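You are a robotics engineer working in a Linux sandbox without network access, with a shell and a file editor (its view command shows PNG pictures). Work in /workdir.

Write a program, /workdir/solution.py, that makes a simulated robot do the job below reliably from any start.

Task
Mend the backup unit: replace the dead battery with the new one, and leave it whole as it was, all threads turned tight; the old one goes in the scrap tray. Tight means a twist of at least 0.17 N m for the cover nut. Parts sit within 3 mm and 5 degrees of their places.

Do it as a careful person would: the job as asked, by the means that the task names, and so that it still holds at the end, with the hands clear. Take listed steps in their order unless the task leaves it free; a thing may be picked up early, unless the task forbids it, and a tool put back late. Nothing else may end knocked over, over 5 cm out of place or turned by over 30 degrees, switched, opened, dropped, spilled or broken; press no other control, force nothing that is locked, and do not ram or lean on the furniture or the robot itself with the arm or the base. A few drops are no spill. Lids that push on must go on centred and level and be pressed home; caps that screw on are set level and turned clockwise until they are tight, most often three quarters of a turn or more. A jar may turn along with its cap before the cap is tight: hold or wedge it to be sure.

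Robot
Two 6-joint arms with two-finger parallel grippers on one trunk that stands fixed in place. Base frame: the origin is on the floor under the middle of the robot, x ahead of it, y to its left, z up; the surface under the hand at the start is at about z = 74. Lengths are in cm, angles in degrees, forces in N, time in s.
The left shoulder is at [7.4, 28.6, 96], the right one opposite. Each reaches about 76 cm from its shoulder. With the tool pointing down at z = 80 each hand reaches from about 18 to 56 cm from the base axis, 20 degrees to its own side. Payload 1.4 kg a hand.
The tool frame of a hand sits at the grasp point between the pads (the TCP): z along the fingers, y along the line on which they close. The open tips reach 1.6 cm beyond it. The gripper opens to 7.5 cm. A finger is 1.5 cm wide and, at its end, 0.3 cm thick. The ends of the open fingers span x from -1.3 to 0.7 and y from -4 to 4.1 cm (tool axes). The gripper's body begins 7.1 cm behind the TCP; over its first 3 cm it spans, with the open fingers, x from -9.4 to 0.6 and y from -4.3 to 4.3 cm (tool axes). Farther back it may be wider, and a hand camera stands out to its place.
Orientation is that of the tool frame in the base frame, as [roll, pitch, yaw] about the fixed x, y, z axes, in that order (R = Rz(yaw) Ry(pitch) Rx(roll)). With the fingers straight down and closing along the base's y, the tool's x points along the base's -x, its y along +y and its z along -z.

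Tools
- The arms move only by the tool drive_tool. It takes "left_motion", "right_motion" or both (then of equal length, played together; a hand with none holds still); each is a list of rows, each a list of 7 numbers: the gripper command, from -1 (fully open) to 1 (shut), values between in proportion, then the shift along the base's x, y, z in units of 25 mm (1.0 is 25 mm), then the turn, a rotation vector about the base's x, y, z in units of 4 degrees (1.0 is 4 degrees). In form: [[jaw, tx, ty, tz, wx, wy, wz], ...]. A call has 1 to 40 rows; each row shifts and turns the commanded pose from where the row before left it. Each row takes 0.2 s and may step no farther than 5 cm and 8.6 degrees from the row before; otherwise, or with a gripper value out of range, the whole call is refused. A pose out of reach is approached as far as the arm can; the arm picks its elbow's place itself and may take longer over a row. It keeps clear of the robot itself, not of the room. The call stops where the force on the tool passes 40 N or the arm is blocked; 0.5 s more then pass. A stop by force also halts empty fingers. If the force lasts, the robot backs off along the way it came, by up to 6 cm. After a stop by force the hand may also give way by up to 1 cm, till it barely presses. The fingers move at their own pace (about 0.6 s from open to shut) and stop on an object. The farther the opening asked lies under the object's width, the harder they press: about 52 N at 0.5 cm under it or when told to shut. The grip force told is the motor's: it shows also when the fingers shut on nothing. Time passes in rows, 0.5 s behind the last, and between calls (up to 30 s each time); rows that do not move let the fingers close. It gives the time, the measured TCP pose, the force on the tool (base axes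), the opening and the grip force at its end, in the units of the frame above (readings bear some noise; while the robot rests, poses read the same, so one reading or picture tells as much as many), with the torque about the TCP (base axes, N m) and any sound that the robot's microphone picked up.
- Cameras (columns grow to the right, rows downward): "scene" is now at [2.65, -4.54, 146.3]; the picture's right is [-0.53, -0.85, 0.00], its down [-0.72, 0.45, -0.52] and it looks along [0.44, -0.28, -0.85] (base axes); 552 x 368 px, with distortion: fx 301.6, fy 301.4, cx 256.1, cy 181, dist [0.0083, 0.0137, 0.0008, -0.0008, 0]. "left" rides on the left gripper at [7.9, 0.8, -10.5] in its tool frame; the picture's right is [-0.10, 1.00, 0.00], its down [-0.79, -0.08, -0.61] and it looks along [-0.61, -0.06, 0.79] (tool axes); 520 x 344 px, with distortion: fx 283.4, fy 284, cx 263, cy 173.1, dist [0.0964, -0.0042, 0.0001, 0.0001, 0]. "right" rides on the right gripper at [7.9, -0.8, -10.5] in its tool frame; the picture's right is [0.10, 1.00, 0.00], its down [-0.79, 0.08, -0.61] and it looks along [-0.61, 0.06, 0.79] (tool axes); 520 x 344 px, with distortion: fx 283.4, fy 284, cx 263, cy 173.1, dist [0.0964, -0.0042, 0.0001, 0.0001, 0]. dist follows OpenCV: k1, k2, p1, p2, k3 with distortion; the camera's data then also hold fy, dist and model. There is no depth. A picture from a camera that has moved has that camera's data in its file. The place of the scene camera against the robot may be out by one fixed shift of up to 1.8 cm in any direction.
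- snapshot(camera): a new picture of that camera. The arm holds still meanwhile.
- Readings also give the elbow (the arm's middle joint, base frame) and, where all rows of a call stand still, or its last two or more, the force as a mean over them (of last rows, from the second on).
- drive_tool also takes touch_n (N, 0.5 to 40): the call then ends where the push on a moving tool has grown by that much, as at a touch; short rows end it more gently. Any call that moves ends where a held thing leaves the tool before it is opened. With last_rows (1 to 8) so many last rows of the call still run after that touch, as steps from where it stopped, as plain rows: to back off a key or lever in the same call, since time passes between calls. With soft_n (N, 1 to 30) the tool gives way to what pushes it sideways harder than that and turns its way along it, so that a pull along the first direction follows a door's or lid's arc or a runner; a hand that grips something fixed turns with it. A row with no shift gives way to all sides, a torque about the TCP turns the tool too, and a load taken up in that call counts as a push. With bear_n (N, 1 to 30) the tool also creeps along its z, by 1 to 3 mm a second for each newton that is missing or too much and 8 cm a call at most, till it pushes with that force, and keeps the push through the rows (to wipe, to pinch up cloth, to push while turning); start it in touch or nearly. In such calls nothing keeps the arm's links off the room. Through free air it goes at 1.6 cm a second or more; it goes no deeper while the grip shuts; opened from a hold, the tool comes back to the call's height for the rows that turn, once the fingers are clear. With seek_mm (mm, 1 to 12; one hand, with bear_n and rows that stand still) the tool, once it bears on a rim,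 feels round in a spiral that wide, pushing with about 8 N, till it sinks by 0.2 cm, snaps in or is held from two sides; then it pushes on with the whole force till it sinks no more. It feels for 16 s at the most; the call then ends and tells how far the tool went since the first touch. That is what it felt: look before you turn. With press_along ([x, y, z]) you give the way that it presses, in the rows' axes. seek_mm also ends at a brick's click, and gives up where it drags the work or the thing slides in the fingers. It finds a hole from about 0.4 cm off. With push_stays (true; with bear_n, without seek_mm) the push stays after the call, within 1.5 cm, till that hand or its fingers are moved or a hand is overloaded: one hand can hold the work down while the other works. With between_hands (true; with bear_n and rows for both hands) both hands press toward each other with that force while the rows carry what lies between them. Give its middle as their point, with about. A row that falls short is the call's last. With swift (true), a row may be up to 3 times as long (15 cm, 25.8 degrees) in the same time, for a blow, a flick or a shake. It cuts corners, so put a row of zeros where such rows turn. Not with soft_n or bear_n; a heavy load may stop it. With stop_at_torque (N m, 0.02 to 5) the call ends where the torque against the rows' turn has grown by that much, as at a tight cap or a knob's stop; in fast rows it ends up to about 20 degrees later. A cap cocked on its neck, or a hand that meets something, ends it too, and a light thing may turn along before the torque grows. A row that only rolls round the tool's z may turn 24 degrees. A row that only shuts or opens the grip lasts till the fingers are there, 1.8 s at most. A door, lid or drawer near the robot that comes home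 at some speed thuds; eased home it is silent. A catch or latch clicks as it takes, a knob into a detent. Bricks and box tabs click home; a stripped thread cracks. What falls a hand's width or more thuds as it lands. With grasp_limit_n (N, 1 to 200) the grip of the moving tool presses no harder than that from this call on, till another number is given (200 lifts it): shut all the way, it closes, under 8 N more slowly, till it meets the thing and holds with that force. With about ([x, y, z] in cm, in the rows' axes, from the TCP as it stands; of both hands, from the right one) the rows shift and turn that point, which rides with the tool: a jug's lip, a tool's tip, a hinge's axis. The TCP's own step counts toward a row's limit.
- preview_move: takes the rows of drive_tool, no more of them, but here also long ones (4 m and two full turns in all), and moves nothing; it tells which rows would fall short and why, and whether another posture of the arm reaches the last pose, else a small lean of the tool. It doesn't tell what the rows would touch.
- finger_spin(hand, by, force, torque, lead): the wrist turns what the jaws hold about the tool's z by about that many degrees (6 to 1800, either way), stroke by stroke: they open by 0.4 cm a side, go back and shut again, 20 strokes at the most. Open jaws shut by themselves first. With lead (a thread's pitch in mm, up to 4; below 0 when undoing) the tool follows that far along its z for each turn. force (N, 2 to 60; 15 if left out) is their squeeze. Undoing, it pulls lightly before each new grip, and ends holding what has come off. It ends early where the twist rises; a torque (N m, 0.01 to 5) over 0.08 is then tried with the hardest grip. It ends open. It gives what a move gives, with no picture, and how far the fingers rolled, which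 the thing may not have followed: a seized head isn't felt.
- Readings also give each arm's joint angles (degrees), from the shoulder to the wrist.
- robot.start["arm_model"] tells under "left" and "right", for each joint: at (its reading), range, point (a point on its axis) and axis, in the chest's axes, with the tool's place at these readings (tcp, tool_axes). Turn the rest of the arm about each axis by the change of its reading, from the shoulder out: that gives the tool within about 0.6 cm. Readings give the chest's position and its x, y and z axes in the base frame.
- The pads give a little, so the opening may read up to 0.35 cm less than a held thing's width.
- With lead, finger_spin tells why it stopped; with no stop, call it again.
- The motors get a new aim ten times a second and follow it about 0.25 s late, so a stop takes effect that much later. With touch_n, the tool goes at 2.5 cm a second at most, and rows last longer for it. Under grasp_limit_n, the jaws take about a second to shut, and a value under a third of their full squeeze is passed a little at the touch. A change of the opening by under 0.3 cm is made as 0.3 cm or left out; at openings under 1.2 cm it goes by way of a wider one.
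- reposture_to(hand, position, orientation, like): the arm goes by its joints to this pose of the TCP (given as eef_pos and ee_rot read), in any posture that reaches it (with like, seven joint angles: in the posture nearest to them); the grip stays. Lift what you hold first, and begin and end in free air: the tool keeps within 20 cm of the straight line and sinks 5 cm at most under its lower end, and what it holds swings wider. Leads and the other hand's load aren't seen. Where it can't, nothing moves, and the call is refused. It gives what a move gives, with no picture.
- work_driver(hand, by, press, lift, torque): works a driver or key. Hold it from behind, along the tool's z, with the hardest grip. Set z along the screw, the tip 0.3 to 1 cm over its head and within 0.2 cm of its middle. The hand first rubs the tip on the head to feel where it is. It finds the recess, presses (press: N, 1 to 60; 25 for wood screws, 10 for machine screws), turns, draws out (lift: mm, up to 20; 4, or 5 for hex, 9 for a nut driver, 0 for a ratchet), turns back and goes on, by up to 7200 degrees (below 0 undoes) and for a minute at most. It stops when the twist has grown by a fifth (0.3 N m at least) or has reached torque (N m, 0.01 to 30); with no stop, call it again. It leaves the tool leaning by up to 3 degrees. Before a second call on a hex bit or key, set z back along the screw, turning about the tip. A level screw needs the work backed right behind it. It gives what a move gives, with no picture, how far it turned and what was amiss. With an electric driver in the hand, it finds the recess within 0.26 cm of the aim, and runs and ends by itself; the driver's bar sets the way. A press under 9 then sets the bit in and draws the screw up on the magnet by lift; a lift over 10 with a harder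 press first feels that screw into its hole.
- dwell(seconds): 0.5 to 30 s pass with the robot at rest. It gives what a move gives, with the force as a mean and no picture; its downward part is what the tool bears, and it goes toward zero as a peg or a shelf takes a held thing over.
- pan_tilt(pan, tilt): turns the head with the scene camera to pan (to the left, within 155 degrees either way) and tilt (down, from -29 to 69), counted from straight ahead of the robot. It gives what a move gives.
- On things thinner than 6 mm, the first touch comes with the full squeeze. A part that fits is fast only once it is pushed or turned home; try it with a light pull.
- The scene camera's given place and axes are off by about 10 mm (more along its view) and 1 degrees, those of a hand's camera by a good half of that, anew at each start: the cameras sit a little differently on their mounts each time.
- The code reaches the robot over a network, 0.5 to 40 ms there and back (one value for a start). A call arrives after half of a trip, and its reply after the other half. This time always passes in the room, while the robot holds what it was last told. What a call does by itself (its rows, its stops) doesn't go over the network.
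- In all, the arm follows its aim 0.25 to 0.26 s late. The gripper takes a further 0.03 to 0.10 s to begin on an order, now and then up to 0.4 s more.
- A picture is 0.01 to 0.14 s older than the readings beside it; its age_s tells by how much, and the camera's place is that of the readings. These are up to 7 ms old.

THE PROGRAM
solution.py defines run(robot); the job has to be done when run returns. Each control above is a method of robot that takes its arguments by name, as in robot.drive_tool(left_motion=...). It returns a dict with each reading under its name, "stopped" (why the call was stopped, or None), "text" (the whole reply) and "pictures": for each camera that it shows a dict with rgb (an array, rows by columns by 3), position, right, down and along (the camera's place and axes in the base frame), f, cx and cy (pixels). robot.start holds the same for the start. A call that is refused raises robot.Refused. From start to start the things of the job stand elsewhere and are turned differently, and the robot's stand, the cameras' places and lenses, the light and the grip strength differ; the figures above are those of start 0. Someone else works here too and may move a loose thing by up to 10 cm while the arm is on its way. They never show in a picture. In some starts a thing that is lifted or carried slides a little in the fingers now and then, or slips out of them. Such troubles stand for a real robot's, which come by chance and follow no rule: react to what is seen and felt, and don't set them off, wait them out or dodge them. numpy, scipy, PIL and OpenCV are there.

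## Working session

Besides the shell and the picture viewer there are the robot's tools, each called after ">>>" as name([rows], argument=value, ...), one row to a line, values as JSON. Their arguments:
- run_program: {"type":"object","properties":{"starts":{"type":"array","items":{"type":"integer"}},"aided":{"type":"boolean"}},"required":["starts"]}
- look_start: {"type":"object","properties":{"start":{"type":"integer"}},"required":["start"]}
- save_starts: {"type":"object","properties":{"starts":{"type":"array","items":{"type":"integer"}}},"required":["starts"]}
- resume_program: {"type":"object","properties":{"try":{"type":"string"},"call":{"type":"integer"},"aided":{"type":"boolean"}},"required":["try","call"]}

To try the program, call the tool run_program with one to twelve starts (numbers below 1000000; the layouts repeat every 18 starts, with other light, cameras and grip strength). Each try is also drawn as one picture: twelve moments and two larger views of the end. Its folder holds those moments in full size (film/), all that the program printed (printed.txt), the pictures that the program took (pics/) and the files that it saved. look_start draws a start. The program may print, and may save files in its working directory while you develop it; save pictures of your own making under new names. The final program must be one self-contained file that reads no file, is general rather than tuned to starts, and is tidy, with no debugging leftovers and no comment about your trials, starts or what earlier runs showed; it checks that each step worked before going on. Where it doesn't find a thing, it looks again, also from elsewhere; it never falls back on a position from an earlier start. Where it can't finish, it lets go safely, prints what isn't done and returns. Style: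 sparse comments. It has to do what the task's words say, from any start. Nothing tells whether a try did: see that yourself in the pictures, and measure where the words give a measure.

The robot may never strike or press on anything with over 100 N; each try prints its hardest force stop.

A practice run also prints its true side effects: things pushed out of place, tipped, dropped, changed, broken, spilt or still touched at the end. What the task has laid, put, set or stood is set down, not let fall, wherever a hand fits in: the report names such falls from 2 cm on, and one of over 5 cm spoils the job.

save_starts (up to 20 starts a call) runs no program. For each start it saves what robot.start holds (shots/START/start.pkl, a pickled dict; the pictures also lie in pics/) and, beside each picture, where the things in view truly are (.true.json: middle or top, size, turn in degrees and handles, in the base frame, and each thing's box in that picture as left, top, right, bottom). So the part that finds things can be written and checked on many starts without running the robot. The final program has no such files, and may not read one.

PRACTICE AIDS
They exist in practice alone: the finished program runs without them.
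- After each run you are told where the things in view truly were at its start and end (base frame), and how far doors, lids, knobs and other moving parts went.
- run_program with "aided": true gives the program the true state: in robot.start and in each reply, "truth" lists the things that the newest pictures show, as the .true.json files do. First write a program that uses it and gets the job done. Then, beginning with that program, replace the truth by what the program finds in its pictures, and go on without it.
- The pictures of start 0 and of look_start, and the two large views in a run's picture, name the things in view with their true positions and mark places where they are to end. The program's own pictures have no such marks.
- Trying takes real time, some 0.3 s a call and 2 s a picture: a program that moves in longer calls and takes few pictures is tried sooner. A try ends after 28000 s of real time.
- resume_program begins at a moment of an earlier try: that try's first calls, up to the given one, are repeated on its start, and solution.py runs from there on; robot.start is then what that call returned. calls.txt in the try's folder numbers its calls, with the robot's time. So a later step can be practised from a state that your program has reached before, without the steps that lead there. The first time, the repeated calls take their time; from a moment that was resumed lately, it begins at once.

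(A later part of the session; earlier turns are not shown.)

```bash
cd /workdir && sed -n 1640,2111p solution.py
```

```text
        if not self.spot(self.case, view, ahead, 40):
            self.find(self.case, self.case.hunch + [rz(pan + turn) @ [50, 0, 0] for turn in (25, 0, -25, 50, -50)], 25)
            self.withdraw(*self.arms)
            view = self.glance(bearing(self.case.T[:3, 3]))
        seen_from_head = self.case.T
        missing = [t for t in (self.new, self.tray) if not self.spot(t, view, (ahead + self.case.T[:3, 3]) / 2, 55)]
        self.bare, self.clutter = bare_ground(view, self.case.T, self.placed())
        for thing in missing:
            self.find(thing, [*thing.hunch, *self.hiding_places(view)], 20)
        for arm in self.nearest(self.case.T[:3, 3]):
            self.persist(self.calibrate, arm, not any(a.offset.any() for a in self.arms))
        self.head_error = seen_from_head[:3, 3] - self.case.T[:3, 3]
        view.camera[:3, 3] -= self.head_error
        for thing in (self.tray, self.new):
            if thing not in missing:
                thing.T = pose(p=-self.head_error) @ thing.T
            self.persist(self.inspect, thing)
        self.bare, self.clutter = bare_ground(view, self.case.T, self.placed())

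    def hiding_places(self, view):
        """Points near the known things round which the head has seen no bare table, nearest first."""
        points = np.transpose(combos(np.arange(0, 76, 15.0), np.arange(-75, 76, 15.0), [TABLE]))
        known = np.array([thing.T[:3, 3] for thing in self.lying()])
        far = norm(points[:, None] - known).min(1) + 30 * view.shows(view.project(apply(inv(view.camera), points)))
        return points[np.argsort(far + 30 * self.bare[cells(points)])[:8]]


# ---------------------------------------------------------------- handling the parts

TIGHT = 0.4  # N m as read, well over what the job asks plus the joints' friction
SEARCH = [(0, 0)] * 3 + [r * rz(137.5 * k)[:2, 0] for k, r in enumerate(0.1 * np.sqrt(np.arange(1, 14)))]
SLIPS = [((0.25, 0.06, 0.25, 0.7, 2.5, 1), 1.15), ((0.9, 0.08, 0.9, 1, 3, 1.5), 1), ((0.5, 0.08, 0.5, 1, 10, 1.5), 1)]


class Job(Bench):
    slid = ()  # the directions in which a drag has failed

    def holder(self, thing):
        return next((arm for arm in self.arms if arm.load is thing), None)

    def gauge(self, arm, view):
        """Measures how the load lies in the hand: as before, shifted, or tilted between the pads."""
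        self.check_load(arm)
        thing, supposed, others, found = arm.load, arm.T @ inv(arm.hold.T), self.placed(), []
        for spread, favour in [((0.6, 0.6, 0.6, 10, 3, 3), 1)] if arm.hold.skew else SLIPS:
            match = view.track(thing.shape, supposed, spread, others, arm.T)
            change = untwist(inv(arm.T) @ match.T @ arm.hold.T) / [0.9, 1, 0.9, 9, 10, 9]
            likeness = max(view.likeness(thing.shape, match.T, others), 0.05)
            found.append((favour * match.fit * match.count * likeness * np.exp(-0.03 * change @ change), match))
        match = max(found, key=lambda f: f[0])[1]
        if match.fit > 0.48:
            arm.hold.T = inv(match.T) @ arm.T

    def reach(self, thing, arm, grip):
        """Brings the open fingers round the thing; gives its measured pose."""
        planned_for, above = thing.T, raised(thing.T @ grip.T, HOVER)
        arm.grip(grip.opening)
        self.swing(arm, above)
        try:
            seen = self.see(thing, arm.look())
        except Elsewhere:  # something may hide it from here
            seen = self.inspect(thing, arm)
            self.swing(arm, above)
        if norm(gap(planned_for, seen)[:2]) > 2:
            raise Trouble(f'the {thing.name} has moved')
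        if thing.shape is NUT and not thing.inside:
            seen = pose(arm.T[:3, :3] @ grip.T[:3, :3].T, seen[:3, 3])
        T = seen @ grip.T
        if min(arm.room(T), arm.room(raised(T, HOVER))) < 1:
            thing.shun(grip)
            raise Trouble(f'the {thing.name} is out of reach')
        if norm(gap(arm.T, T)[:2]) > 0.25:
            arm.line(raised(T, HOVER - 0.7))
        arm.settle(T, 0.15)
        if norm(gap(arm.T, T)[:3]) > 0.6:
            arm.line(raised(T, HOVER))
            thing.shun(grip)
            raise Trouble(f'the fingers are held off the {thing.name}')
        return seen

    def close(self, thing, arm, grip, force=200):
        arm.grip(0, grasp_limit_n=force)
        if not -0.4 < arm.width - grip.width < 0.4 + abs(grip.skew) / 20:
            arm.grip(grip.opening)
            arm.line(raised(arm.T, HOVER))
            if thing.inside:
                self.check_seat(thing, arm)
            thing.shun(grip)
            raise Trouble(f'the {thing.name} was missed')

    def take(self, thing, arm, grip):
        seen = self.reach(thing, arm, grip)
        self.close(thing, arm, grip)
        self.lift(thing, arm, grip, seen)

    def lift(self, thing, arm, grip, seen):
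        height = thing.lift if thing.inside or thing.astray else HOVER
        arm.load, arm.hold, arm.weight = thing, copy.copy(grip), thing.weight
        thing.inside = thing.astray = False
        above = raised(seen @ grip.T, height)
        arm.line(above, step=0.8, free=False)
        if grip.skew and arm.width < grip.width + 0.15:  # the pads have turned it square to them
            arm.hold.T = pose(rx(-grip.skew) @ grip.T[:3, :3], grip.T[:3, 3] * [1, 0, 1])
        self.gauge(arm, arm.look())

    def let_go(self, arm, height):
        thing, grip = arm.load, arm.hold
        thing.T, thing.claims = arm.T @ inv(grip.T), []
        arm.load, arm.weight = None, 0.0
        arm.relax()
        arm.grip(grip.opening)
        if grip.roll:  # the lower finger lies under it
            arm.line(pose(p=4.5 * thing.T[:3, :3] @ grip.up) @ arm.T, step=0.6, free=False)
            thing.astray = True
        arm.line(raised(arm.T, height), step=1)

    def put(self, arm, target, on=None):
        """Sets the load down at the target, on the table or on a thing."""
        thing = arm.load
        self.swing(arm, raised(target @ arm.hold.T, HOVER))
        view = arm.look()
        self.gauge(arm, view)
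        if on:
            self.confirm(on, view)
        T = target @ arm.hold.T
        if min(arm.room(T), arm.room(raised(T, HOVER))) < 0.5:
            raise Trouble(f'the place for the {thing.name} is out of reach')
        arm.line(raised(T, 0.7), step=1)
        for depth in np.arange(0.2, 3, 0.6):
            arm.line(raised(T, -depth), step=0.3, push=2 + thing.weight / 2)
            if arm.T[2, 3] > T[2, 3] - depth:
                break
        self.check_load(arm)
        if arm.T[2, 3] > T[2, 3] + 1.5:
            arm.line(raised(T, HOVER + 1))
            self.bare[cells(apply(target, thing.points))] = False
            raise Elsewhere(on) if on else Trouble(f'something lies under the {thing.name}')
        self.let_go(arm, HOVER)
        if thing.astray:
            return self.find(thing, [thing.T[:3, 3]], 15)
        self.note(thing, thing.T)
        try:
            self.see(thing, arm.look())
        except Elsewhere:
            self.inspect(thing)

    def insert(self, arm, turn=0.0):
        """Brings the load into its guides in the unit; gives the pose of its seat."""
        thing, spin = arm.load, pose(rz(turn))
        self.swing(arm, raised(self.case.T @ thing.seat @ spin @ arm.hold.T, thing.lift))
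        seat = self.case.T @ thing.seat @ spin
        point = inv(arm.hold.T)[:3, 3]

        def over(height, shift=(0, 0)):
            return pose(p=[*shift, height]) @ seat @ arm.hold.T

        def offset():
            return gap(seat, arm.T @ inv(arm.hold.T))

        def measure():
            view = arm.look()
            self.gauge(arm, view)
            return seat if thing is self.cover else self.see(self.case, view) @ thing.seat @ spin

        def entered():
            return offset()[2] < thing.entry - 0.35 and norm(offset()[:2]) < 0.6

        drift, seat = np.zeros(2), measure()
        for k, shift in enumerate(SEARCH):
            if min(arm.room(over(0)), arm.room(over(thing.entry + 1))) < 0.5:
                raise Trouble(f'the seat of the {thing.name} is out of reach')
            arm.line(over(thing.entry + 0.9, shift), step=1)
            if k % 3 == 0:
                seat = measure()
            for _ in range(4):
                arm.nudge(over(thing.entry + 0.5, shift), point)
                if norm(offset()[:2] - shift) < 0.05:
                    break
            arm.line(over(thing.entry - 0.5, shift - drift), step=0.3, push=1)
            if not entered():
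                drift = np.clip(drift + 0.7 * (offset()[:2] - shift), -0.3, 0.3)
                ring = [r * rz(60 * i)[:2, 0] for i, r in enumerate([*np.linspace(0.05, 0.25, 12), 0.15, 0])]
                arm.follow(arm.ik(np.array([over(thing.entry - 0.4, shift + s) for s in ring])), push=1)
            self.check_load(arm)
            if entered():
                return pose(p=[*offset()[:2], 0]) @ seat
            if offset()[2] > thing.entry + 0.9:
                break
            if offset()[2] < thing.entry - 0.2:
                arm.line(over(thing.entry + 0.5, offset()[:2]), step=1, free=False)
        arm.line(over(thing.lift, offset()[:2]), step=1, free=False)
        raise Trouble(f'the {thing.name} does not go in')

    def fit(self, arm):
        thing = arm.load
        T = self.insert(arm) @ arm.hold.T
        arm.line(raised(T, 0.2), step=0.4, push=1)
        for push in (3, 6, 11) if thing is self.bridge else (3, 6):
            arm.line(T, push=push + thing.weight / 2)
        self.check_load(arm)
        if arm.T[2, 3] > T[2, 3] + 0.35:
            arm.line(raised(T, thing.lift), step=1, free=False)
            raise Trouble(f'the {thing.name} does not go home')
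        self.let_go(arm, HOVER)
        thing.inside = True
        self.note(self.case, self.case.T)
        self.check_seat(thing, arm)

    def check_seat(self, thing, arm):
        """Raises unless the part, just let go, is seen to sit in its place."""
        for T in [None, *self.viewpoints(arm, thing.T[:3, 3], 10, 2)]:
            if T is not None:
                self.try_swing(arm, T)
            view, seat = arm.look(), self.case.T @ thing.seat
            with contextlib.suppress(Elsewhere):
                seat = self.see(self.case, view) @ thing.seat
            match = view.track(thing.shape, seat, (0.3, 0.3, 0.3, 2, 2, 2), self.placed(thing))
            if match.fit > 0.4 and sits(untwist(inv(seat) @ match.T)):
                return
        thing.inside, thing.astray = False, True
        raise Elsewhere(thing)

    def plan(self, thing, goal, without=()):
        """A route to the goal: the unit, the tray or, with None, a spot on the table."""
        held = (arm := self.holder(thing)) and (arm, arm.hold)
        claims = [claim for other in self.things if other is not thing for claim in other.claims]
        for kept_free, berth in [(claims, BERTH)] * bool(claims) + [([], BERTH), ([], NARROW_BERTH)]:
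            terrain = self.terrain(thing, *without, claims=kept_free, berth=berth)
            if goal is self.case:
                goals, costs = (self.case.T @ thing.seat)[None], np.zeros(1)
            elif goal is self.tray:
                goals, costs = tray_spots(self.tray.T)
            else:
                goals, costs = terrain.spots(thing)
                costs = costs + norm(goals[:, :2, 3] - self.case.T[:2, 3]) / 30
            seated = goal is self.case and Terrain(self.bare, self.clutter, [(CASE, self.case.T)] + [
                (t.shape, t.T) for t in self.lying(thing, self.case) if not t.inside or thing is not self.new])
            route = plan_route(self.arms, terrain, thing, goals, costs, seated, goal is not None, held)
            if route:
                break
        return route

    def carry(self, thing, leg, goal):
        arm, fitting = leg.arm, leg.final and goal is self.case
        blind = fitting and thing is self.cover  # the cover in the hand hides the unit
        if not arm.load:
            if blind:
                self.swing(arm, raised(leg.target @ leg.grip.T, HOVER))
                self.see(self.case, arm.look())
            self.take(thing, arm, leg.grip)
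            if leg.grip.skew:  # how it has come to lie in the hand calls for a new plan
                return
        if not fitting:
            return self.put(arm, leg.target, goal if leg.final else None)
        try:
            self.fit(arm)
        except Trouble as trouble:
            if not arm.load:
                raise
            self.recover(trouble)
            thing.shun(leg.grip)
            self.move(thing)
            raise Trouble(f'the {thing.name} is not fitted') from trouble

    def arrived(self, thing, goal):
        if self.holder(thing) or thing.inside:
            return False
        return tray_margin(inv(goal.T) @ thing.T) > -0.8 if goal is self.tray else not (goal or thing.astray)

    def move(self, thing, goal=None):
        for _ in range(8):
            if self.arrived(thing, goal):
                return
            route = self.plan(thing, goal)
            if route:
                self.carry(thing, route[0], goal)
                if route[0].final and goal is self.case:
                    return
            elif thing is self.new and not self.holder(thing) and not thing.inside:
                self.draw_nearer()
            elif not self.make_way(thing, goal):
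                break
        raise Trouble(f'there is no way to move the {thing.name}')

    def make_way(self, thing, goal):
        """Moves a part that lies in the thing's way to another spot; tells whether there was one."""
        for other in () if self.holder(thing) else self.lying(thing, self.case, self.tray):
            if not other.inside and not self.arrived(other, self.tray):
                thing.claims = [leg.claim(thing) for leg in self.plan(thing, goal, (other,))]
                if thing.claims and (route := self.plan(other, None)):
                    self.carry(other, route[0], None)
                    return True
        return False

    def drag(self, arm, seen, start, end):
        """Drags the new battery by a pad pressed on its top, in stretches too short for the pad to slip off."""
        battery, pad = self.new, [0, DRAG_OPENING / 2 * np.sign(start[2, 1]), 1.6]
        way, length, led = unit(gap(start, end)[:3]), norm(gap(start, end)[:3]), 0.0
        push = 8 + 2 * (way @ seen[:3, 0]) ** 2
        arm.settle(raised(start, 0.7), 0.3)
        arm.line(start, step=0.3, push=7)
        while led < length + 1.5 and gap(arm.T, end)[:3] @ way > 0.4:
            before, at = arm.T, apply(inv(seen) @ arm.T, pad)[:2]
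            stretch = min(1.2, *([4.55, 1.85] - at * np.sign(way @ seen[:3, :2])))
            led += stretch
            T = pose(p=led * way) @ start
            if stretch < 0.35 or arm.room(T) < 0:
                break
            if not arm.line(T, step=0.3, push=push, pull=0.4 * push * way[:2]):
                push = max(push - 2, 6)
            battery.T = battery.T @ dragged(at, 0.7 * gap(before, arm.T)[:3] @ seen[:3, :3])
            try:
                seen = self.see(battery, arm.look())
            except Elsewhere:
                break
        arm.relax()
        if arm.T[2, 3] < start[2, 3] - 0.9:  # a fingertip that leans on the mat catches in it
            tip = pose(p=apply(arm.T, np.multiply(pad, [1, -1, 1])))
            arm.line(tip @ pose(rot(20 * unit(np.cross(UP, arm.T[:3, 2])))) @ inv(tip) @ arm.T, step=1, free=False)
        arm.line(raised(arm.T, HOVER + 1), step=1)

    def draw_nearer(self):
        battery, planned_for = self.new, self.new.T
        arm, start, end, after = plan_drag(self.arms, self.terrain(battery), battery, self.slid)
        arm.grip(DRAG_OPENING)
        self.swing(arm, raised(start, HOVER))
        seen = self.see(battery, arm.look())
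        if norm(untwist(inv(planned_for) @ battery.T) / [1, 1, 1, 5, 5, 5]) < 1.2:
            self.drag(arm, seen, *seen @ inv(planned_for) @ [start, end])
        arm.grip(7.5)
        self.persist(self.inspect, battery)
        if norm(gap(planned_for, battery.T)[:2]) < norm(gap(planned_for, after)[:2]) / 3:
            self.slid += (unit(gap(start, end)[:3]),)

    def prepare(self):
        """Brings the new battery within one carry of the unit, and keeps room for the big moves."""
        removed = (*self.nuts, self.cover, self.bar, self.bridge)
        for _ in range(14):
            route = self.plan(self.new, self.case)
            if self.holder(self.new) and len(route) < 2:
                self.move(self.new)
            elif len(route) > 1:
                self.carry(self.new, route[0], self.case)
            elif route := route or self.plan(self.new, self.case, removed):
                break
            else:
                self.draw_nearer()
        else:
            raise Trouble('the new battery is out of reach')
        self.new.claims = [leg.claim(self.new) for leg in route]
        for thing, goal, without in ((self.dead, self.tray, removed), (self.cover, None, self.nuts)):
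            thing.claims = [leg.claim(thing) for leg in self.plan(thing, goal, without)]

    def unscrew(self, nut):
        if nut.inside:
            stroke = plan_stroke(itertools.product(self.arms, nut.grips), self.terrain(nut), nut, nut.T)
            arm, grip, span = stroke.arm, stroke.grip, stroke.high - stroke.low
            stroke.axis = self.reach(nut, arm, grip.turned(stroke.low))
            for turned in range(span, 12 * 360, span):
                self.close(nut, arm, grip, 40)
                start, end = arm.T[2, 3], stroke.at(stroke.high)
                stroke.turn(stroke.high, 12, push=-2.5)
                may_be_free = arm.T[2, 3] > start + 0.3 or turned > 5.5 * 360
                if may_be_free and all(arm.pulls(end, height) for height in (1, 2)):
                    break
                stroke.let_go()
                stroke.axis = raised(stroke.axis, PITCH * span / 360 * (turned < 6.5 * 360))
                stroke.turn(stroke.low, 20)
            else:
                arm.line(raised(arm.T, HOVER))
                raise Trouble(f'the {nut.name} does not come off')
            self.lift(nut, arm, grip, stroke.axis @ pose(rz(stroke.high)))
        self.move(nut)

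    def start_nut(self, nut):
        """Brings the nut onto its stud, or the fingers round it if it is there; gives the stroke to turn it."""
        terrain, arm, yaws = self.terrain(nut), self.holder(nut), np.arange(0, 360, 15)
        ways = [(arm, arm.hold)] if arm else list(itertools.product(self.arms, nut.grips))
        if not arm and not nut.inside:
            places = nut.T @ pose(rz(yaws))
            efforts = {(a, g): terrain.effort(a, places @ g.T, g.opening, HOVER) for a, g in ways}
            ways = [way for way in ways if efforts[way].min() < np.inf]
        stroke = plan_stroke(ways, terrain, nut, self.case.T @ nut.seat)
        arm, grip = stroke.arm, stroke.grip
        if nut.inside:
            stroke.axis = self.reach(nut, arm, grip.turned(stroke.best))
            return stroke
        if not arm.load:
            again = sum(places[:, :3, 0] @ way > 0.8 for way in nut.tried)
            nut.T = places[(efforts[arm, grip] + 10 * again).argmin()]
            nut.tried.append(nut.T[:3, 0])
            self.take(nut, arm, grip)
        stroke.axis, stroke.grip = raised(self.insert(arm, stroke.best) @ pose(rz(-stroke.best)), 0.5), arm.hold
        arm.load, arm.weight, nut.inside = None, 0.0, True
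        self.note(self.case, self.case.T)
        return stroke

    def wrench(self, nut, stroke):
        """Gives a nut that has run down small further turns; tells whether it bears the full twist."""
        arm, start = stroke.arm, np.clip(stroke.best + 20, stroke.low + 40, stroke.high)
        stroke.turn(start, 20)
        self.close(nut, arm, stroke.grip, 38)
        for yaw in start - np.arange(3, 46, 3):
            stroke.turn(yaw, 2, push=2.5)
            tight = arm.reading('torque')[2] > TIGHT
            if tight:
                break
        stroke.let_go()
        return tight

    def screw(self, nut):
        if nut.astray:
            self.move(nut)
        stroke = self.start_nut(nut)
        arm, turned, stops, tight = stroke.arm, 0, 0, False
        while not tight and turned < 9 * 360 and stops < 6:
            self.close(nut, arm, stroke.grip, 30)
            start = stroke.yaw()
            stopped = not stroke.turn(stroke.low, 12, push=2.5, stop_at_torque=0.3) or arm.reading('torque')[2] > 0.3
            gain = max(start - stroke.yaw(), 20)
            turned, stops = turned + gain, stops + stopped
            stroke.let_go()
            stroke.grip = next(grip for grip in nut.grips if grip.lean == stroke.grip.lean)
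            stroke.axis = raised(stroke.axis, -PITCH * gain / 360 * (turned < 6.5 * 360))
            tight = stopped and self.wrench(nut, stroke)
            if not tight:
                stroke.turn(stroke.high, 20)
        arm.line(raised(arm.T, HOVER), step=1)
        try:
            self.check_seat(nut, arm)
        except Elsewhere as trouble:
            self.recover(trouble)
            self.unscrew(nut)
            raise Trouble(f'the {nut.name} does not run down') from trouble
        if not tight:
            raise Trouble(f'the {nut.name} does not get tight')

    def stand_down(self):
        """Sets down whatever is held and takes the hands away."""
        for arm in self.arms:
            with contextlib.suppress(Trouble, Stuck):
                if arm.load:
                    self.move(arm.load)
            with contextlib.suppress(Trouble, Stuck):
                if arm.load:
                    arm.line(raised(arm.T, TABLE - (arm.T @ inv(arm.hold.T))[2, 3]), step=1, free=False, touch_n=10)
                    self.let_go(arm, HOVER)
                self.withdraw(arm)

    def steps(self):
        return [('find the things', self.survey),
                ('bring the new battery within reach', self.prepare),
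                *((f'take off the {nut.name}', self.unscrew, nut) for nut in self.nuts),
                *((f'take off the {part.name}', self.move, part) for part in (self.cover, self.bar, self.bridge)),
                ('put the dead battery in the scrap tray', self.move, self.dead, self.tray),
                *((f'fit the {part.name}', self.move, part, self.case)
                  for part in (self.new, self.bridge, self.bar, self.cover)),
                *((f'tighten the {nut.name}', self.screw, nut) for nut in self.nuts),
                ('clear the hands', self.withdraw, *self.arms)]


def run(robot):
    job = Job(robot)
    steps = job.steps()
    for i, (_, *step) in enumerate(steps):
        try:
            job.persist(*step)
        except Exception as trouble:
            job.stand_down()
            print(f'Stopped: {trouble}. Not done: ' + '; '.join(name for name, *_ in steps[i:]) + '.')
            return
    print('The battery is replaced and the unit is closed.')
```

```bash
cd /workdir && cp solution.py tmp/final_077.py && md5sum solution.py && ls runs | sed 's/.*_start//' | sort -n | uniq | tr '\n' ' '
```

```text
87e010dfc5fba7746f36cb710dcfe585  solution.py
0 1 2 3 4 5 6 7 8 9 10 11 12 13 14 15 16 17 18 19 21 22 23 25 28 30 31 32 34 35 36 38 39 42 44 45 47 48 50 51 53 55 57 58 59 61 64 67 68 70 71 72 74 78 100 101 102 103 104 105 106 107 108 109 110 111 112 113 114 115 116 117 118 119 122 124 125 129 130 131 132 133 134 135 136 137 138 139 140 141 142 143 144 145 146 147 148 149 150 151 152 153 154 155 156 157 158 159 160 161 162 163 168 169 170 171 172 173 174 175 176 177 178 179 180 181 200 201 202 203 204 205 206 207 208 209 210 211 212 213 214 215 216 217 301 302 305 309 311 312 313 314 316 320 323 327 1004 1011 1022 1049 2015 3031 
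```

>>> run_program(starts=[414,415,416,417,418,419,420,421,422,423,424,425])

```text
start 414: the program ran to its end; ended at 1144 s after 668 calls; force stops 0; side effects: none; picture: runs/077_start414/film.png
truly, at the start (base frame, cm): backup unit case middle [49.4, -6.7, 78.9], turned -157.0 degrees; new battery middle [31.5, -49.3, 76.8], turned 148.0 degrees; backup unit cover middle [49.4, -6.7, 81.5], turned -157.0 degrees; cover nut middle [54.8, -1.0, 83.6], turned -157.0 degrees; cover nut middle [41.6, -6.6, 83.6], turned -157.0 degrees; scrap tray middle [14.4, -50.8, 75.7], turned -140.0 degrees; backup unit leaflet middle [47.0, -58.8, 87.3], turned -135.0 degrees
truly, at the end (base frame, cm): backup unit case middle [49.4, -6.6, 78.9], turned -157.0 degrees; new battery middle [48.5, -4.6, 77.6], turned -157.0 degrees; clamp bar middle [48.1, -3.8, 81.2], turned -157.0 degrees; backup unit cover middle [49.3, -6.8, 81.5], turned -157.0 degrees; contact bridge middle [49.7, -7.6, 80.3], turned -157.0 degrees; cover nut middle [54.8, -1.0, 83.6], turned 177.0 degrees; cover nut middle [41.5, -6.6, 83.6], turned 154.0 degrees; dead battery middle [14.3, -50.4, 77.2], turned 130.0 degrees; scrap tray middle [14.4, -50.8, 75.7], turned -140.0 degrees; backup unit leaflet middle [47.0, -58.8, 87.3], turned -135.0 degrees; folded orange t-shirt middle [-4.9, -69.6, 76.9], turned -134.0 degrees; folded orange t-shirt middle [-4.1, -71.3, 74.9], turned -136.0 degrees
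The battery is replaced and the unit is closed.

start 415: the program ran to its end; ended at 1012 s after 541 calls; force stops 0; side effects: none; picture: runs/077_start415/film.png
truly, at the start (base frame, cm): backup unit case middle [49.9, 37.2, 78.9], turned -91.0 degrees; new battery middle [58.3, 1.0, 76.8], turned -102.0 degrees; backup unit cover middle [49.9, 37.2, 81.5], turned -91.0 degrees; cover nut middle [47.0, 44.4, 83.6], turned -91.0 degrees; cover nut middle [46.7, 30.0, 83.6], turned -91.0 degrees; scrap tray top [50.8, -18.9, 74.4], turned -72.0 degrees; scrap tray middle [50.8, -18.9, 75.7], turned -72.0 degrees
truly, at the end (base frame, cm): backup unit case middle [49.9, 37.2, 78.9], turned -91.0 degrees; backup unit cover middle [49.8, 37.1, 81.5], turned -91.0 degrees; cover nut middle [47.0, 44.5, 83.6], turned -34.0 degrees; cover nut middle [46.7, 30.1, 83.6], turned -24.0 degrees; dead battery middle [46.2, -20.3, 77.2], turned 119.0 degrees; scrap tray top [50.8, -18.9, 74.4], turned -72.0 degrees; folded orange t-shirt middle [50.7, -47.7, 76.9], turned -89.0 degrees; folded orange t-shirt middle [52.5, -48.4, 74.9], turned -91.0 degrees
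The battery is replaced and the unit is closed.

start 416: the program ran to its end; ended at 1026 s after 567 calls; force stops 0; side effects: none; picture: runs/077_start416/film.png
truly, at the start (base frame, cm): backup unit case middle [50.8, 20.7, 78.9], turned -62.0 degrees; new battery middle [56.7, 1.4, 76.8], turned -100.0 degrees; backup unit cover middle [50.8, 20.7, 81.5], turned -62.0 degrees; cover nut middle [44.6, 25.6, 83.6], turned -62.0 degrees; cover nut middle [51.5, 12.9, 83.6], turned -62.0 degrees; scrap tray top [41.3, -10.6, 74.4], turned -83.0 degrees; scrap tray middle [41.3, -10.6, 75.7], turned -83.0 degrees
truly, at the end (base frame, cm): backup unit case middle [50.8, 20.8, 78.9], turned -62.0 degrees; backup unit cover middle [50.6, 20.8, 81.5], turned -62.0 degrees; cover nut middle [44.7, 25.7, 83.6], turned 96.0 degrees; cover nut middle [51.5, 13.0, 83.6], turned -169.0 degrees; dead battery middle [40.8, -9.6, 77.2], turned 7.0 degrees; folded orange t-shirt middle [50.7, -42.7, 76.9], turned -89.0 degrees; folded orange t-shirt middle [52.5, -43.4, 74.9], turned -91.0 degrees
The battery is replaced and the unit is closed.

start 417: the program ran to its end; ended at 1120 s after 622 calls; force stops 0; side effects: none; picture: runs/077_start417/film.png
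truly, at the start (base frame, cm): backup unit case middle [52.1, 17.9, 78.9], turned -73.0 degrees; new battery middle [70.9, -13.6, 76.8], turned -85.0 degrees; backup unit cover middle [52.1, 17.9, 81.5], turned -73.0 degrees; cover nut middle [47.0, 23.8, 83.6], turned -73.0 degrees; cover nut middle [51.3, 10.1, 83.6], turned -73.0 degrees; scrap tray top [50.9, -23.6, 74.4], turned -93.0 degrees; scrap tray middle [50.9, -23.6, 75.7], turned -93.0 degrees
truly, at the end (base frame, cm): backup unit case middle [52.2, 17.9, 78.9], turned -72.0 degrees; backup unit cover middle [52.0, 17.9, 81.5], turned -72.0 degrees; cover nut middle [47.0, 23.8, 83.6], turned -8.0 degrees; cover nut middle [51.4, 10.1, 83.6], turned -165.0 degrees; dead battery middle [49.1, -24.0, 77.2], turned -53.0 degrees
The battery is replaced and the unit is closed.

start 418: the program ran to its end; ended at 973 s after 526 calls; force stops 0; side effects: none; picture: runs/077_start418/film.png
truly, at the start (base frame, cm): backup unit case middle [41.5, 34.4, 78.9], turned -62.0 degrees; new battery middle [56.4, 0.7, 76.8], turned -168.0 degrees; backup unit cover middle [41.5, 34.4, 81.5], turned -62.0 degrees; cover nut middle [35.4, 39.4, 83.6], turned -62.0 degrees; cover nut middle [42.0, 26.6, 83.6], turned -62.0 degrees; scrap tray top [40.5, -16.5, 74.4], turned -88.0 degrees; scrap tray middle [40.5, -16.5, 75.7], turned -88.0 degrees; screen cloth middle [53.2, 70.2, 74.3], its own corners [[43.7, 59.5, 74.3], [63.4, 60.6, 74.3], [62.3, 80.4, 74.3], [42.6, 79.3, 74.3]], 100% lying open
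truly, at the end (base frame, cm): backup unit case middle [41.5, 34.4, 78.9], turned -62.0 degrees; backup unit cover middle [41.5, 34.3, 81.5], turned -63.0 degrees; cover nut middle [35.4, 39.4, 83.6], turned -9.0 degrees; cover nut middle [42.0, 26.6, 83.6], turned -17.0 degrees; dead battery middle [36.6, -16.7, 77.2], turned -88.0 degrees; folded orange t-shirt middle [50.7, -47.7, 76.9], turned -89.0 degrees; folded orange t-shirt middle [52.5, -48.4, 74.9], turned -91.0 degrees
The battery is replaced and the unit is closed.

start 419: the program ran to its end; ended at 1041 s after 576 calls; force stops 0; side effects: none; picture: runs/077_start419/film.png
truly, at the start (base frame, cm): backup unit case middle [49.9, 29.5, 78.9], turned -61.0 degrees; new battery middle [70.7, -4.6, 76.8], turned -3.0 degrees; backup unit cover middle [49.9, 29.6, 81.5], turned -61.0 degrees; cover nut middle [43.7, 34.3, 83.6], turned -61.0 degrees; cover nut middle [50.7, 21.8, 83.6], turned -61.0 degrees; scrap tray top [53.2, -22.2, 74.4], turned -122.0 degrees; scrap tray middle [53.2, -22.2, 75.7], turned -122.0 degrees
truly, at the end (base frame, cm): backup unit case middle [49.9, 29.5, 78.9], turned -61.0 degrees; backup unit cover middle [49.8, 29.6, 81.5], turned -61.0 degrees; cover nut middle [43.7, 34.3, 83.6], turned -41.0 degrees; cover nut middle [50.7, 21.7, 83.6], turned -43.0 degrees; dead battery middle [52.7, -22.3, 77.2], turned -32.0 degrees
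The battery is replaced and the unit is closed.

start 420: the program ran to its end; ended at 1173 s after 655 calls; force stops 0; side effects: none; picture: runs/077_start420/film.png
truly, at the start (base frame, cm): backup unit case middle [55.4, 23.2, 78.9], turned -117.0 degrees; new battery middle [71.9, -11.1, 76.8], turned -25.0 degrees; backup unit cover middle [55.4, 23.2, 81.5], turned -117.0 degrees; cover nut middle [55.9, 31.0, 83.6], turned -117.0 degrees; cover nut middle [49.4, 18.2, 83.6], turned -117.0 degrees; scrap tray top [52.9, -24.1, 74.4], turned -107.0 degrees; scrap tray middle [52.9, -24.1, 75.7], turned -107.0 degrees
truly, at the end (base frame, cm): backup unit case middle [55.4, 23.2, 78.9], turned -117.0 degrees; backup unit cover middle [55.3, 23.2, 81.5], turned -116.0 degrees; cover nut middle [55.9, 31.1, 83.6], turned -148.0 degrees; cover nut middle [49.4, 18.2, 83.6], turned -159.0 degrees; dead battery middle [52.4, -24.3, 77.2], turned 163.0 degrees
The battery is replaced and the unit is closed.

start 421: the program ran to its end; ended at 1067 s after 597 calls; force stops 0; side effects: none; picture: runs/077_start421/film.png
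truly, at the start (base frame, cm): backup unit case middle [49.1, 10.2, 78.9], turned -73.0 degrees; new battery middle [73.8, 11.2, 76.8], turned -47.0 degrees; backup unit cover middle [49.1, 10.2, 81.5], turned -73.0 degrees; cover nut middle [44.0, 16.1, 83.6], turned -73.0 degrees; cover nut middle [48.3, 2.4, 83.6], turned -73.0 degrees; scrap tray top [70.2, -7.0, 74.4], turned -34.0 degrees
truly, at the end (base frame, cm): backup unit case middle [49.0, 10.2, 78.9], turned -73.0 degrees; backup unit cover middle [49.0, 10.2, 81.5], turned -73.0 degrees; cover nut middle [43.9, 16.1, 83.6], turned -9.0 degrees; cover nut middle [48.2, 2.4, 83.6], turned -84.0 degrees; dead battery middle [68.7, -8.1, 77.2], turned -153.0 degrees; scrap tray top [70.2, -7.0, 74.4], turned -34.0 degrees; screen cloth middle [16.2, 59.0, 74.3], its own corners [[17.2, 44.7, 74.3], [30.3, 59.4, 74.3], [15.5, 72.7, 74.3], [2.4, 57.9, 74.3]], 100% lying open; screwdriver middle [36.4, 74.2, 75.1], turned -135.0 degrees; charger box middle [3.5, -79.2, 75.8], turned -131.0 degrees
The battery is replaced and the unit is closed.

start 422: the program ran to its end; ended at 1156 s after 673 calls; force stops 1, the hardest at 40 N; side effects: none; picture: runs/077_start422/film.png
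truly, at the start (base frame, cm): backup unit case middle [53.0, 13.8, 78.9], turned -66.0 degrees; new battery middle [59.2, -5.5, 76.8], turned -91.0 degrees; backup unit cover middle [53.0, 13.8, 81.5], turned -66.0 degrees; cover nut middle [47.3, 19.1, 83.6], turned -66.0 degrees; cover nut middle [53.1, 5.9, 83.6], turned -66.0 degrees; scrap tray top [44.8, -17.2, 74.4], turned -86.0 degrees; scrap tray middle [44.8, -17.2, 75.7], turned -86.0 degrees
truly, at the end (base frame, cm): backup unit case middle [53.0, 13.7, 78.9], turned -67.0 degrees; backup unit cover middle [52.8, 13.8, 81.5], turned -67.0 degrees; cover nut middle [47.3, 19.1, 83.6], turned -4.0 degrees; cover nut middle [53.0, 5.9, 83.6], turned -169.0 degrees; dead battery middle [45.5, -17.3, 77.2], turned -26.0 degrees; scrap tray top [44.6, -17.3, 74.4], turned -85.0 degrees; folded orange t-shirt middle [50.7, -47.7, 76.9], turned -89.0 degrees; folded orange t-shirt middle [52.5, -48.4, 74.9], turned -91.0 degrees
The battery is replaced and the unit is closed.

start 423: the program ran to its end; ended at 1073 s after 591 calls; force stops 0; side effects: none; picture: runs/077_start423/film.png
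truly, at the start (base frame, cm): backup unit case middle [47.5, 28.3, 78.9], turned -134.0 degrees; new battery middle [66.1, -9.1, 76.8], turned -129.0 degrees; backup unit cover middle [47.5, 28.3, 81.5], turned -134.0 degrees; cover nut middle [50.4, 35.6, 83.6], turned -134.0 degrees; cover nut middle [40.3, 25.3, 83.6], turned -134.0 degrees; scrap tray top [60.4, -26.3, 74.4], turned -84.0 degrees
truly, at the end (base frame, cm): backup unit case middle [47.5, 28.3, 78.9], turned -135.0 degrees; backup unit cover middle [47.4, 28.3, 81.5], turned -134.0 degrees; cover nut middle [50.3, 35.6, 83.6], turned -60.0 degrees; cover nut middle [40.2, 25.3, 83.6], turned -104.0 degrees; dead battery middle [60.2, -26.5, 77.2], turned 6.0 degrees; folded orange t-shirt middle [55.7, -52.7, 76.9], turned -89.0 degrees
The battery is replaced and the unit is closed.

start 424: the program ran to its end; ended at 1182 s after 649 calls; force stops 0; side effects: none; picture: runs/077_start424/film.png
truly, at the start (base frame, cm): backup unit case middle [53.8, 20.4, 78.9], turned -148.0 degrees; new battery middle [59.6, 0.3, 76.8], turned -72.0 degrees; backup unit cover middle [53.8, 20.4, 81.5], turned -148.0 degrees; cover nut middle [58.3, 26.8, 83.6], turned -148.0 degrees; cover nut middle [46.1, 19.2, 83.6], turned -148.0 degrees; scrap tray top [42.3, -15.9, 74.4], turned -84.0 degrees; scrap tray middle [42.3, -15.9, 75.7], turned -84.0 degrees
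truly, at the end (base frame, cm): backup unit case middle [53.8, 20.4, 78.9], turned -148.0 degrees; backup unit cover middle [53.7, 20.4, 81.5], turned -148.0 degrees; cover nut middle [58.2, 26.9, 83.6], turned 37.0 degrees; cover nut middle [46.0, 19.2, 83.6], turned 57.0 degrees; dead battery middle [37.9, -16.4, 77.2], turned 97.0 degrees; folded orange t-shirt middle [50.7, -42.7, 76.9], turned -89.0 degrees; folded orange t-shirt middle [52.5, -43.4, 74.9], turned -91.0 degrees
The battery is replaced and the unit is closed.

start 425: the program ran to its end; ended at 981 s after 537 calls; force stops 0; side effects: none; picture: runs/077_start425/film.png
truly, at the start (base frame, cm): backup unit case middle [42.2, 29.3, 78.9], turned -112.0 degrees; new battery middle [54.7, -5.0, 76.8], turned 151.0 degrees; backup unit cover middle [42.2, 29.3, 81.5], turned -112.0 degrees; cover nut middle [42.0, 37.1, 83.6], turned -112.0 degrees; cover nut middle [36.6, 23.8, 83.6], turned -112.0 degrees; scrap tray top [47.3, -23.1, 74.4], turned -67.0 degrees; scrap tray middle [47.3, -23.1, 75.7], turned -67.0 degrees; folded orange t-shirt middle [45.7, -52.7, 76.9], turned -89.0 degrees; folded orange t-shirt middle [47.5, -53.4, 74.9], turned -91.0 degrees; orange t-shirt middle [77.7, -48.4, 78.8], its own corners (two of the hem, then the upper outer ends) [[68.3, -49.2, 74.8], [78.7, -46.4, 74.6], [69.7, -61.3, 75.6], [70.8, -42.4, 74.5]], the middle of its top edge [88.8, -51.6, 74.8], 12% lying open
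truly, at the end (base frame, cm): backup unit case middle [42.1, 29.3, 78.9], turned -112.0 degrees; backup unit cover middle [42.1, 29.3, 81.5], turned -112.0 degrees; cover nut middle [42.0, 37.1, 83.6], turned 7.0 degrees; cover nut middle [36.5, 23.8, 83.6], turned -86.0 degrees; dead battery middle [46.3, -23.3, 77.2], turned -157.0 degrees; folded orange t-shirt middle [45.7, -52.7, 76.9], turned -89.0 degrees; folded orange t-shirt middle [47.5, -53.4, 74.9], turned -91.0 degrees; screen cloth middle [48.2, 65.2, 74.3], its own corners [[38.7, 54.5, 74.3], [58.4, 55.6, 74.3], [57.3, 75.4, 74.3], [37.6, 74.3, 74.3]], 100% lying open
The battery is replaced and the unit is closed.
```

```bash
cd /workdir && python tmp/inside.py 077; ls runs/077_start422; grep -n -i "stop" runs/077_start422/calls.txt | head; head -c 600 runs/077_start422/calls.txt; cat tmp/inside.py
```

```text
calls.txt
film
film.png
pics
printed.txt
solution.py
1 1.2 s pan_tilt
2 1.2 s snapshot
3 2.2 s drive_tool
4 2.2 s snapshot
5 3.0 s reposture_to
6 6.3 s drive_tool
7 7.0 s drive_tool
8 7.1 s snapshot
9 8.1 s drive_tool
10 9.0 s drive_tool
11 9.0 s snapshot
12 9.8 s reposture_to
13 13.7 s drive_tool
14 14.4 s drive_tool
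15 14.4 s snapshot
16 15.4 s drive_tool
17 15.4 s snapshot
18 27.1 s drive_tool
19 27.1 s snapshot
20 30.0 s drive_tool
21 30.0 s snapshot
22 34.9 s drive_tool
23 34.9 s snapshot
24 41.9 s drive_tool
25 41.9 s snapshot
26 47.1 s drive_tool
27 47.1 s snapshot
28 50.3 s drive_tool
29 50.3 s snapshot
30 55.8 s drive_tool
31 55.8 s snaimport sys,glob,cv2,numpy as np
tiles=[]
for d in sorted(glob.glob(f'/workdir/runs/{sys.argv[1]}_*')):
    fs=[f for f in sorted(glob.glob(d+'/pics/*.png'),key=lambda f:int(f.split('/')[-1].split('_')[0])) if 'scene' not in f]
    pick=None
    for f in fs[::-1]:
        im=cv2.imread(f); h=cv2.cvtColor(im,cv2.COLOR_BGR2HSV)[:230,130:390].astype(int)
        orange=((h[...,0]>9)&(h[...,0]<20)&(h[...,1]>150)&(h[...,2]>110)).sum()
        red=(((h[...,0]<6)|(h[...,0]>174))&(h[...,1]>140)&(h[...,2]>70)).sum()
        if orange>2500 and red>600: pick=f; break
    im=cv2.resize(cv2.imread(pick),(416,275)); cv2.putText(im,d[-3:]+' '+pick.split('/')[-1],(4,16),0,.55,(0,255,255),2); tiles.append(im)
while len(tiles)%3: tiles.append(0*tiles[0])
cv2.imwrite('/workdir/tmp/a.png',np.vstack([np.hstack(tiles[i:i+3]) for i in range(0,len(tiles),3)]))
```

View /workdir/runs/077_start422/film.png

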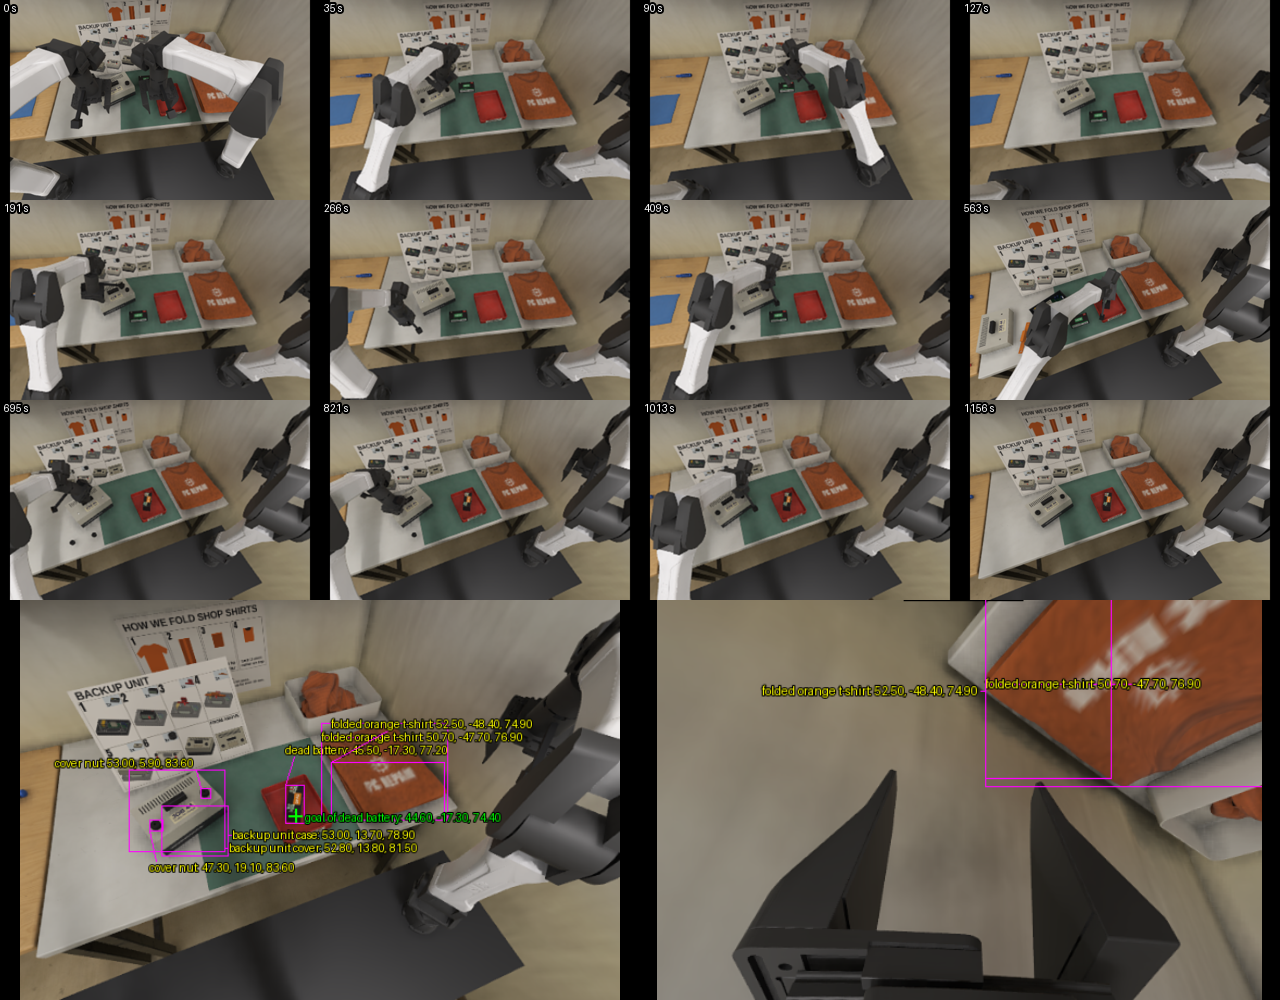

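View /workdir/tmp/a.png

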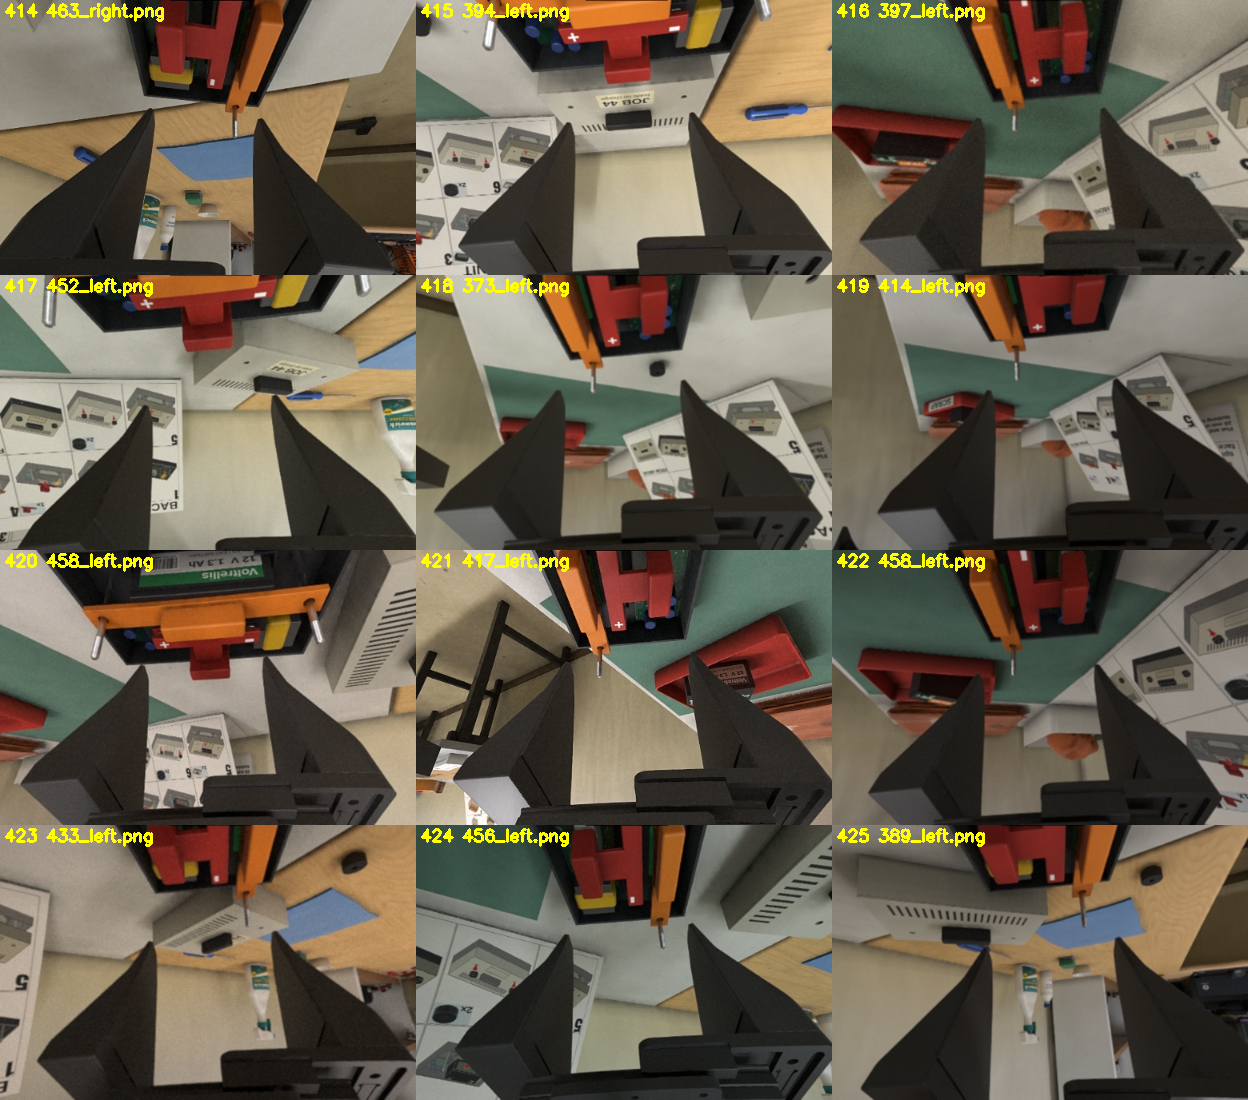

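```bash
cd /workdir && cat tmp/pics.py; awk '{ $1=$1 } NF>4' runs/077_start422/calls.txt | head; ls runs/077_start422/pics | grep png | tr '\n' ' '; sed -n 30,90p runs/077_start422/calls.txt | tr '\n' ';'
```

```text
import sys,glob,cv2,numpy as np
d=glob.glob(f'/workdir/runs/{sys.argv[1]}')[0]; a,b=int(sys.argv[2]),int(sys.argv[3]); cols=int(sys.argv[4]) if len(sys.argv)>4 else 4
n=lambda f:int(f.split('/')[-1].split('_')[0])
tiles=[]; w=1280//cols
for f in sorted(glob.glob(d+'/pics/*.png'),key=n):
    if a<=n(f)<=b:
        im=cv2.resize(cv2.imread(f),(w,w*2//3),interpolation=cv2.INTER_AREA); cv2.putText(im,f.split('/')[-1][:-4],(4,16),0,.55,(0,255,255),2); tiles.append(im)
while len(tiles)%cols: tiles.append(0*tiles[0])
cv2.imwrite('/workdir/tmp/a.png',np.vstack([np.hstack(tiles[i:i+cols]) for i in range(0,len(tiles),cols)]))
000_left.png 000_right.png 000_scene.png 002_scene.png 004_left.png 009_left.png 012_right.png 017_right.png 019_scene.png 022_left.png 024_left.png 027_left.png 030_left.png 033_left.png 035_left.png 038_left.png 042_right.png 044_right.png 047_right.png 049_right.png 052_right.png 054_right.png 057_right.png 061_right.png 069_right.png 073_right.png 080_right.png 089_left.png 161_left.png 164_left.png 170_left.png 173_left.png 301_left.png 303_left.png 309_left.png 313_left.png 318_left.png 320_left.png 326_left.png 329_left.png 337_left.png 339_left.png 345_left.png 348_left.png 352_left.png 355_left.png 361_left.png 364_left.png 368_left.png 370_left.png 372_scene.png 378_left.png 381_left.png 386_left.png 388_left.png 390_left.png 403_left.png 406_left.png 414_left.png 416_left.png 418_left.png 432_left.png 435_left.png 439_left.png 441_left.png 443_left.png 456_left.png 458_left.png 461_left.png 465_left.png 467_left.png 469_left.png 482_left.png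 485_left.png 491_left.png 493_left.png 495_left.png 576_left.png 579_left.png 584_left.png 586_left.png 588_left.png 728_left.png 30 55.8 s drive_tool;31 55.8 s snapshot;32 60.5 s drive_tool;33 65.9 s drive_tool;34 65.9 s snapshot;35 69.2 s drive_tool;36 69.2 s snapshot;37 72.2 s drive_tool;38 72.2 s snapshot;39 74.5 s drive_tool;40 74.5 s snapshot;41 77.5 s drive_tool;42 77.5 s snapshot;43 80.7 s drive_tool;44 80.7 s snapshot;45 83.3 s drive_tool;46 83.3 s snapshot;47 89.5 s drive_tool;48 92.5 s drive_tool;49 92.5 s snapshot;50 93.9 s drive_tool;51 96.0 s drive_tool;52 97.5 s drive_tool;53 98.9 s drive_tool;54 101.0 s drive_tool;55 101.0 s snapshot;56 102.2 s drive_tool;57 106.5 s drive_tool;58 106.5 s snapshot;59 109.0 s drive_tool;60 110.6 s drive_tool;61 111.3 s drive_tool;62 112.2 s drive_tool;63 114.1 s drive_tool;64 114.1 s snapshot;65 119.7 s drive_tool;66 127.2 s drive_tool;67 128.0 s reposture_to;68 129.3 s drive_tool;69 136.2 s drive_tool;70 136.2 s snapshot;71 137.5 s drive_tool;72 139.3 s drive_tool;73 140.0 s drive_tool;74 140.7 s drive_tool;75 141.4 s drive_tool;76 142.9 s drive_tool;77 147.5 s drive_tool;78 148.2 s drive_tool;79 149.1 s drive_tool;80 152.3 s drive_tool;81 153.8 s drive_tool;82 158.4 s drive_tool;83 159.1 s drive_tool;84 160.0 s drive_tool;85 163.1 s drive_tool;86 164.6 s drive_tool;87 169.2 s drive_tool;88 169.9 s drive_tool;89 170.8 s drive_tool;90 173.9 s drive_tool;
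```

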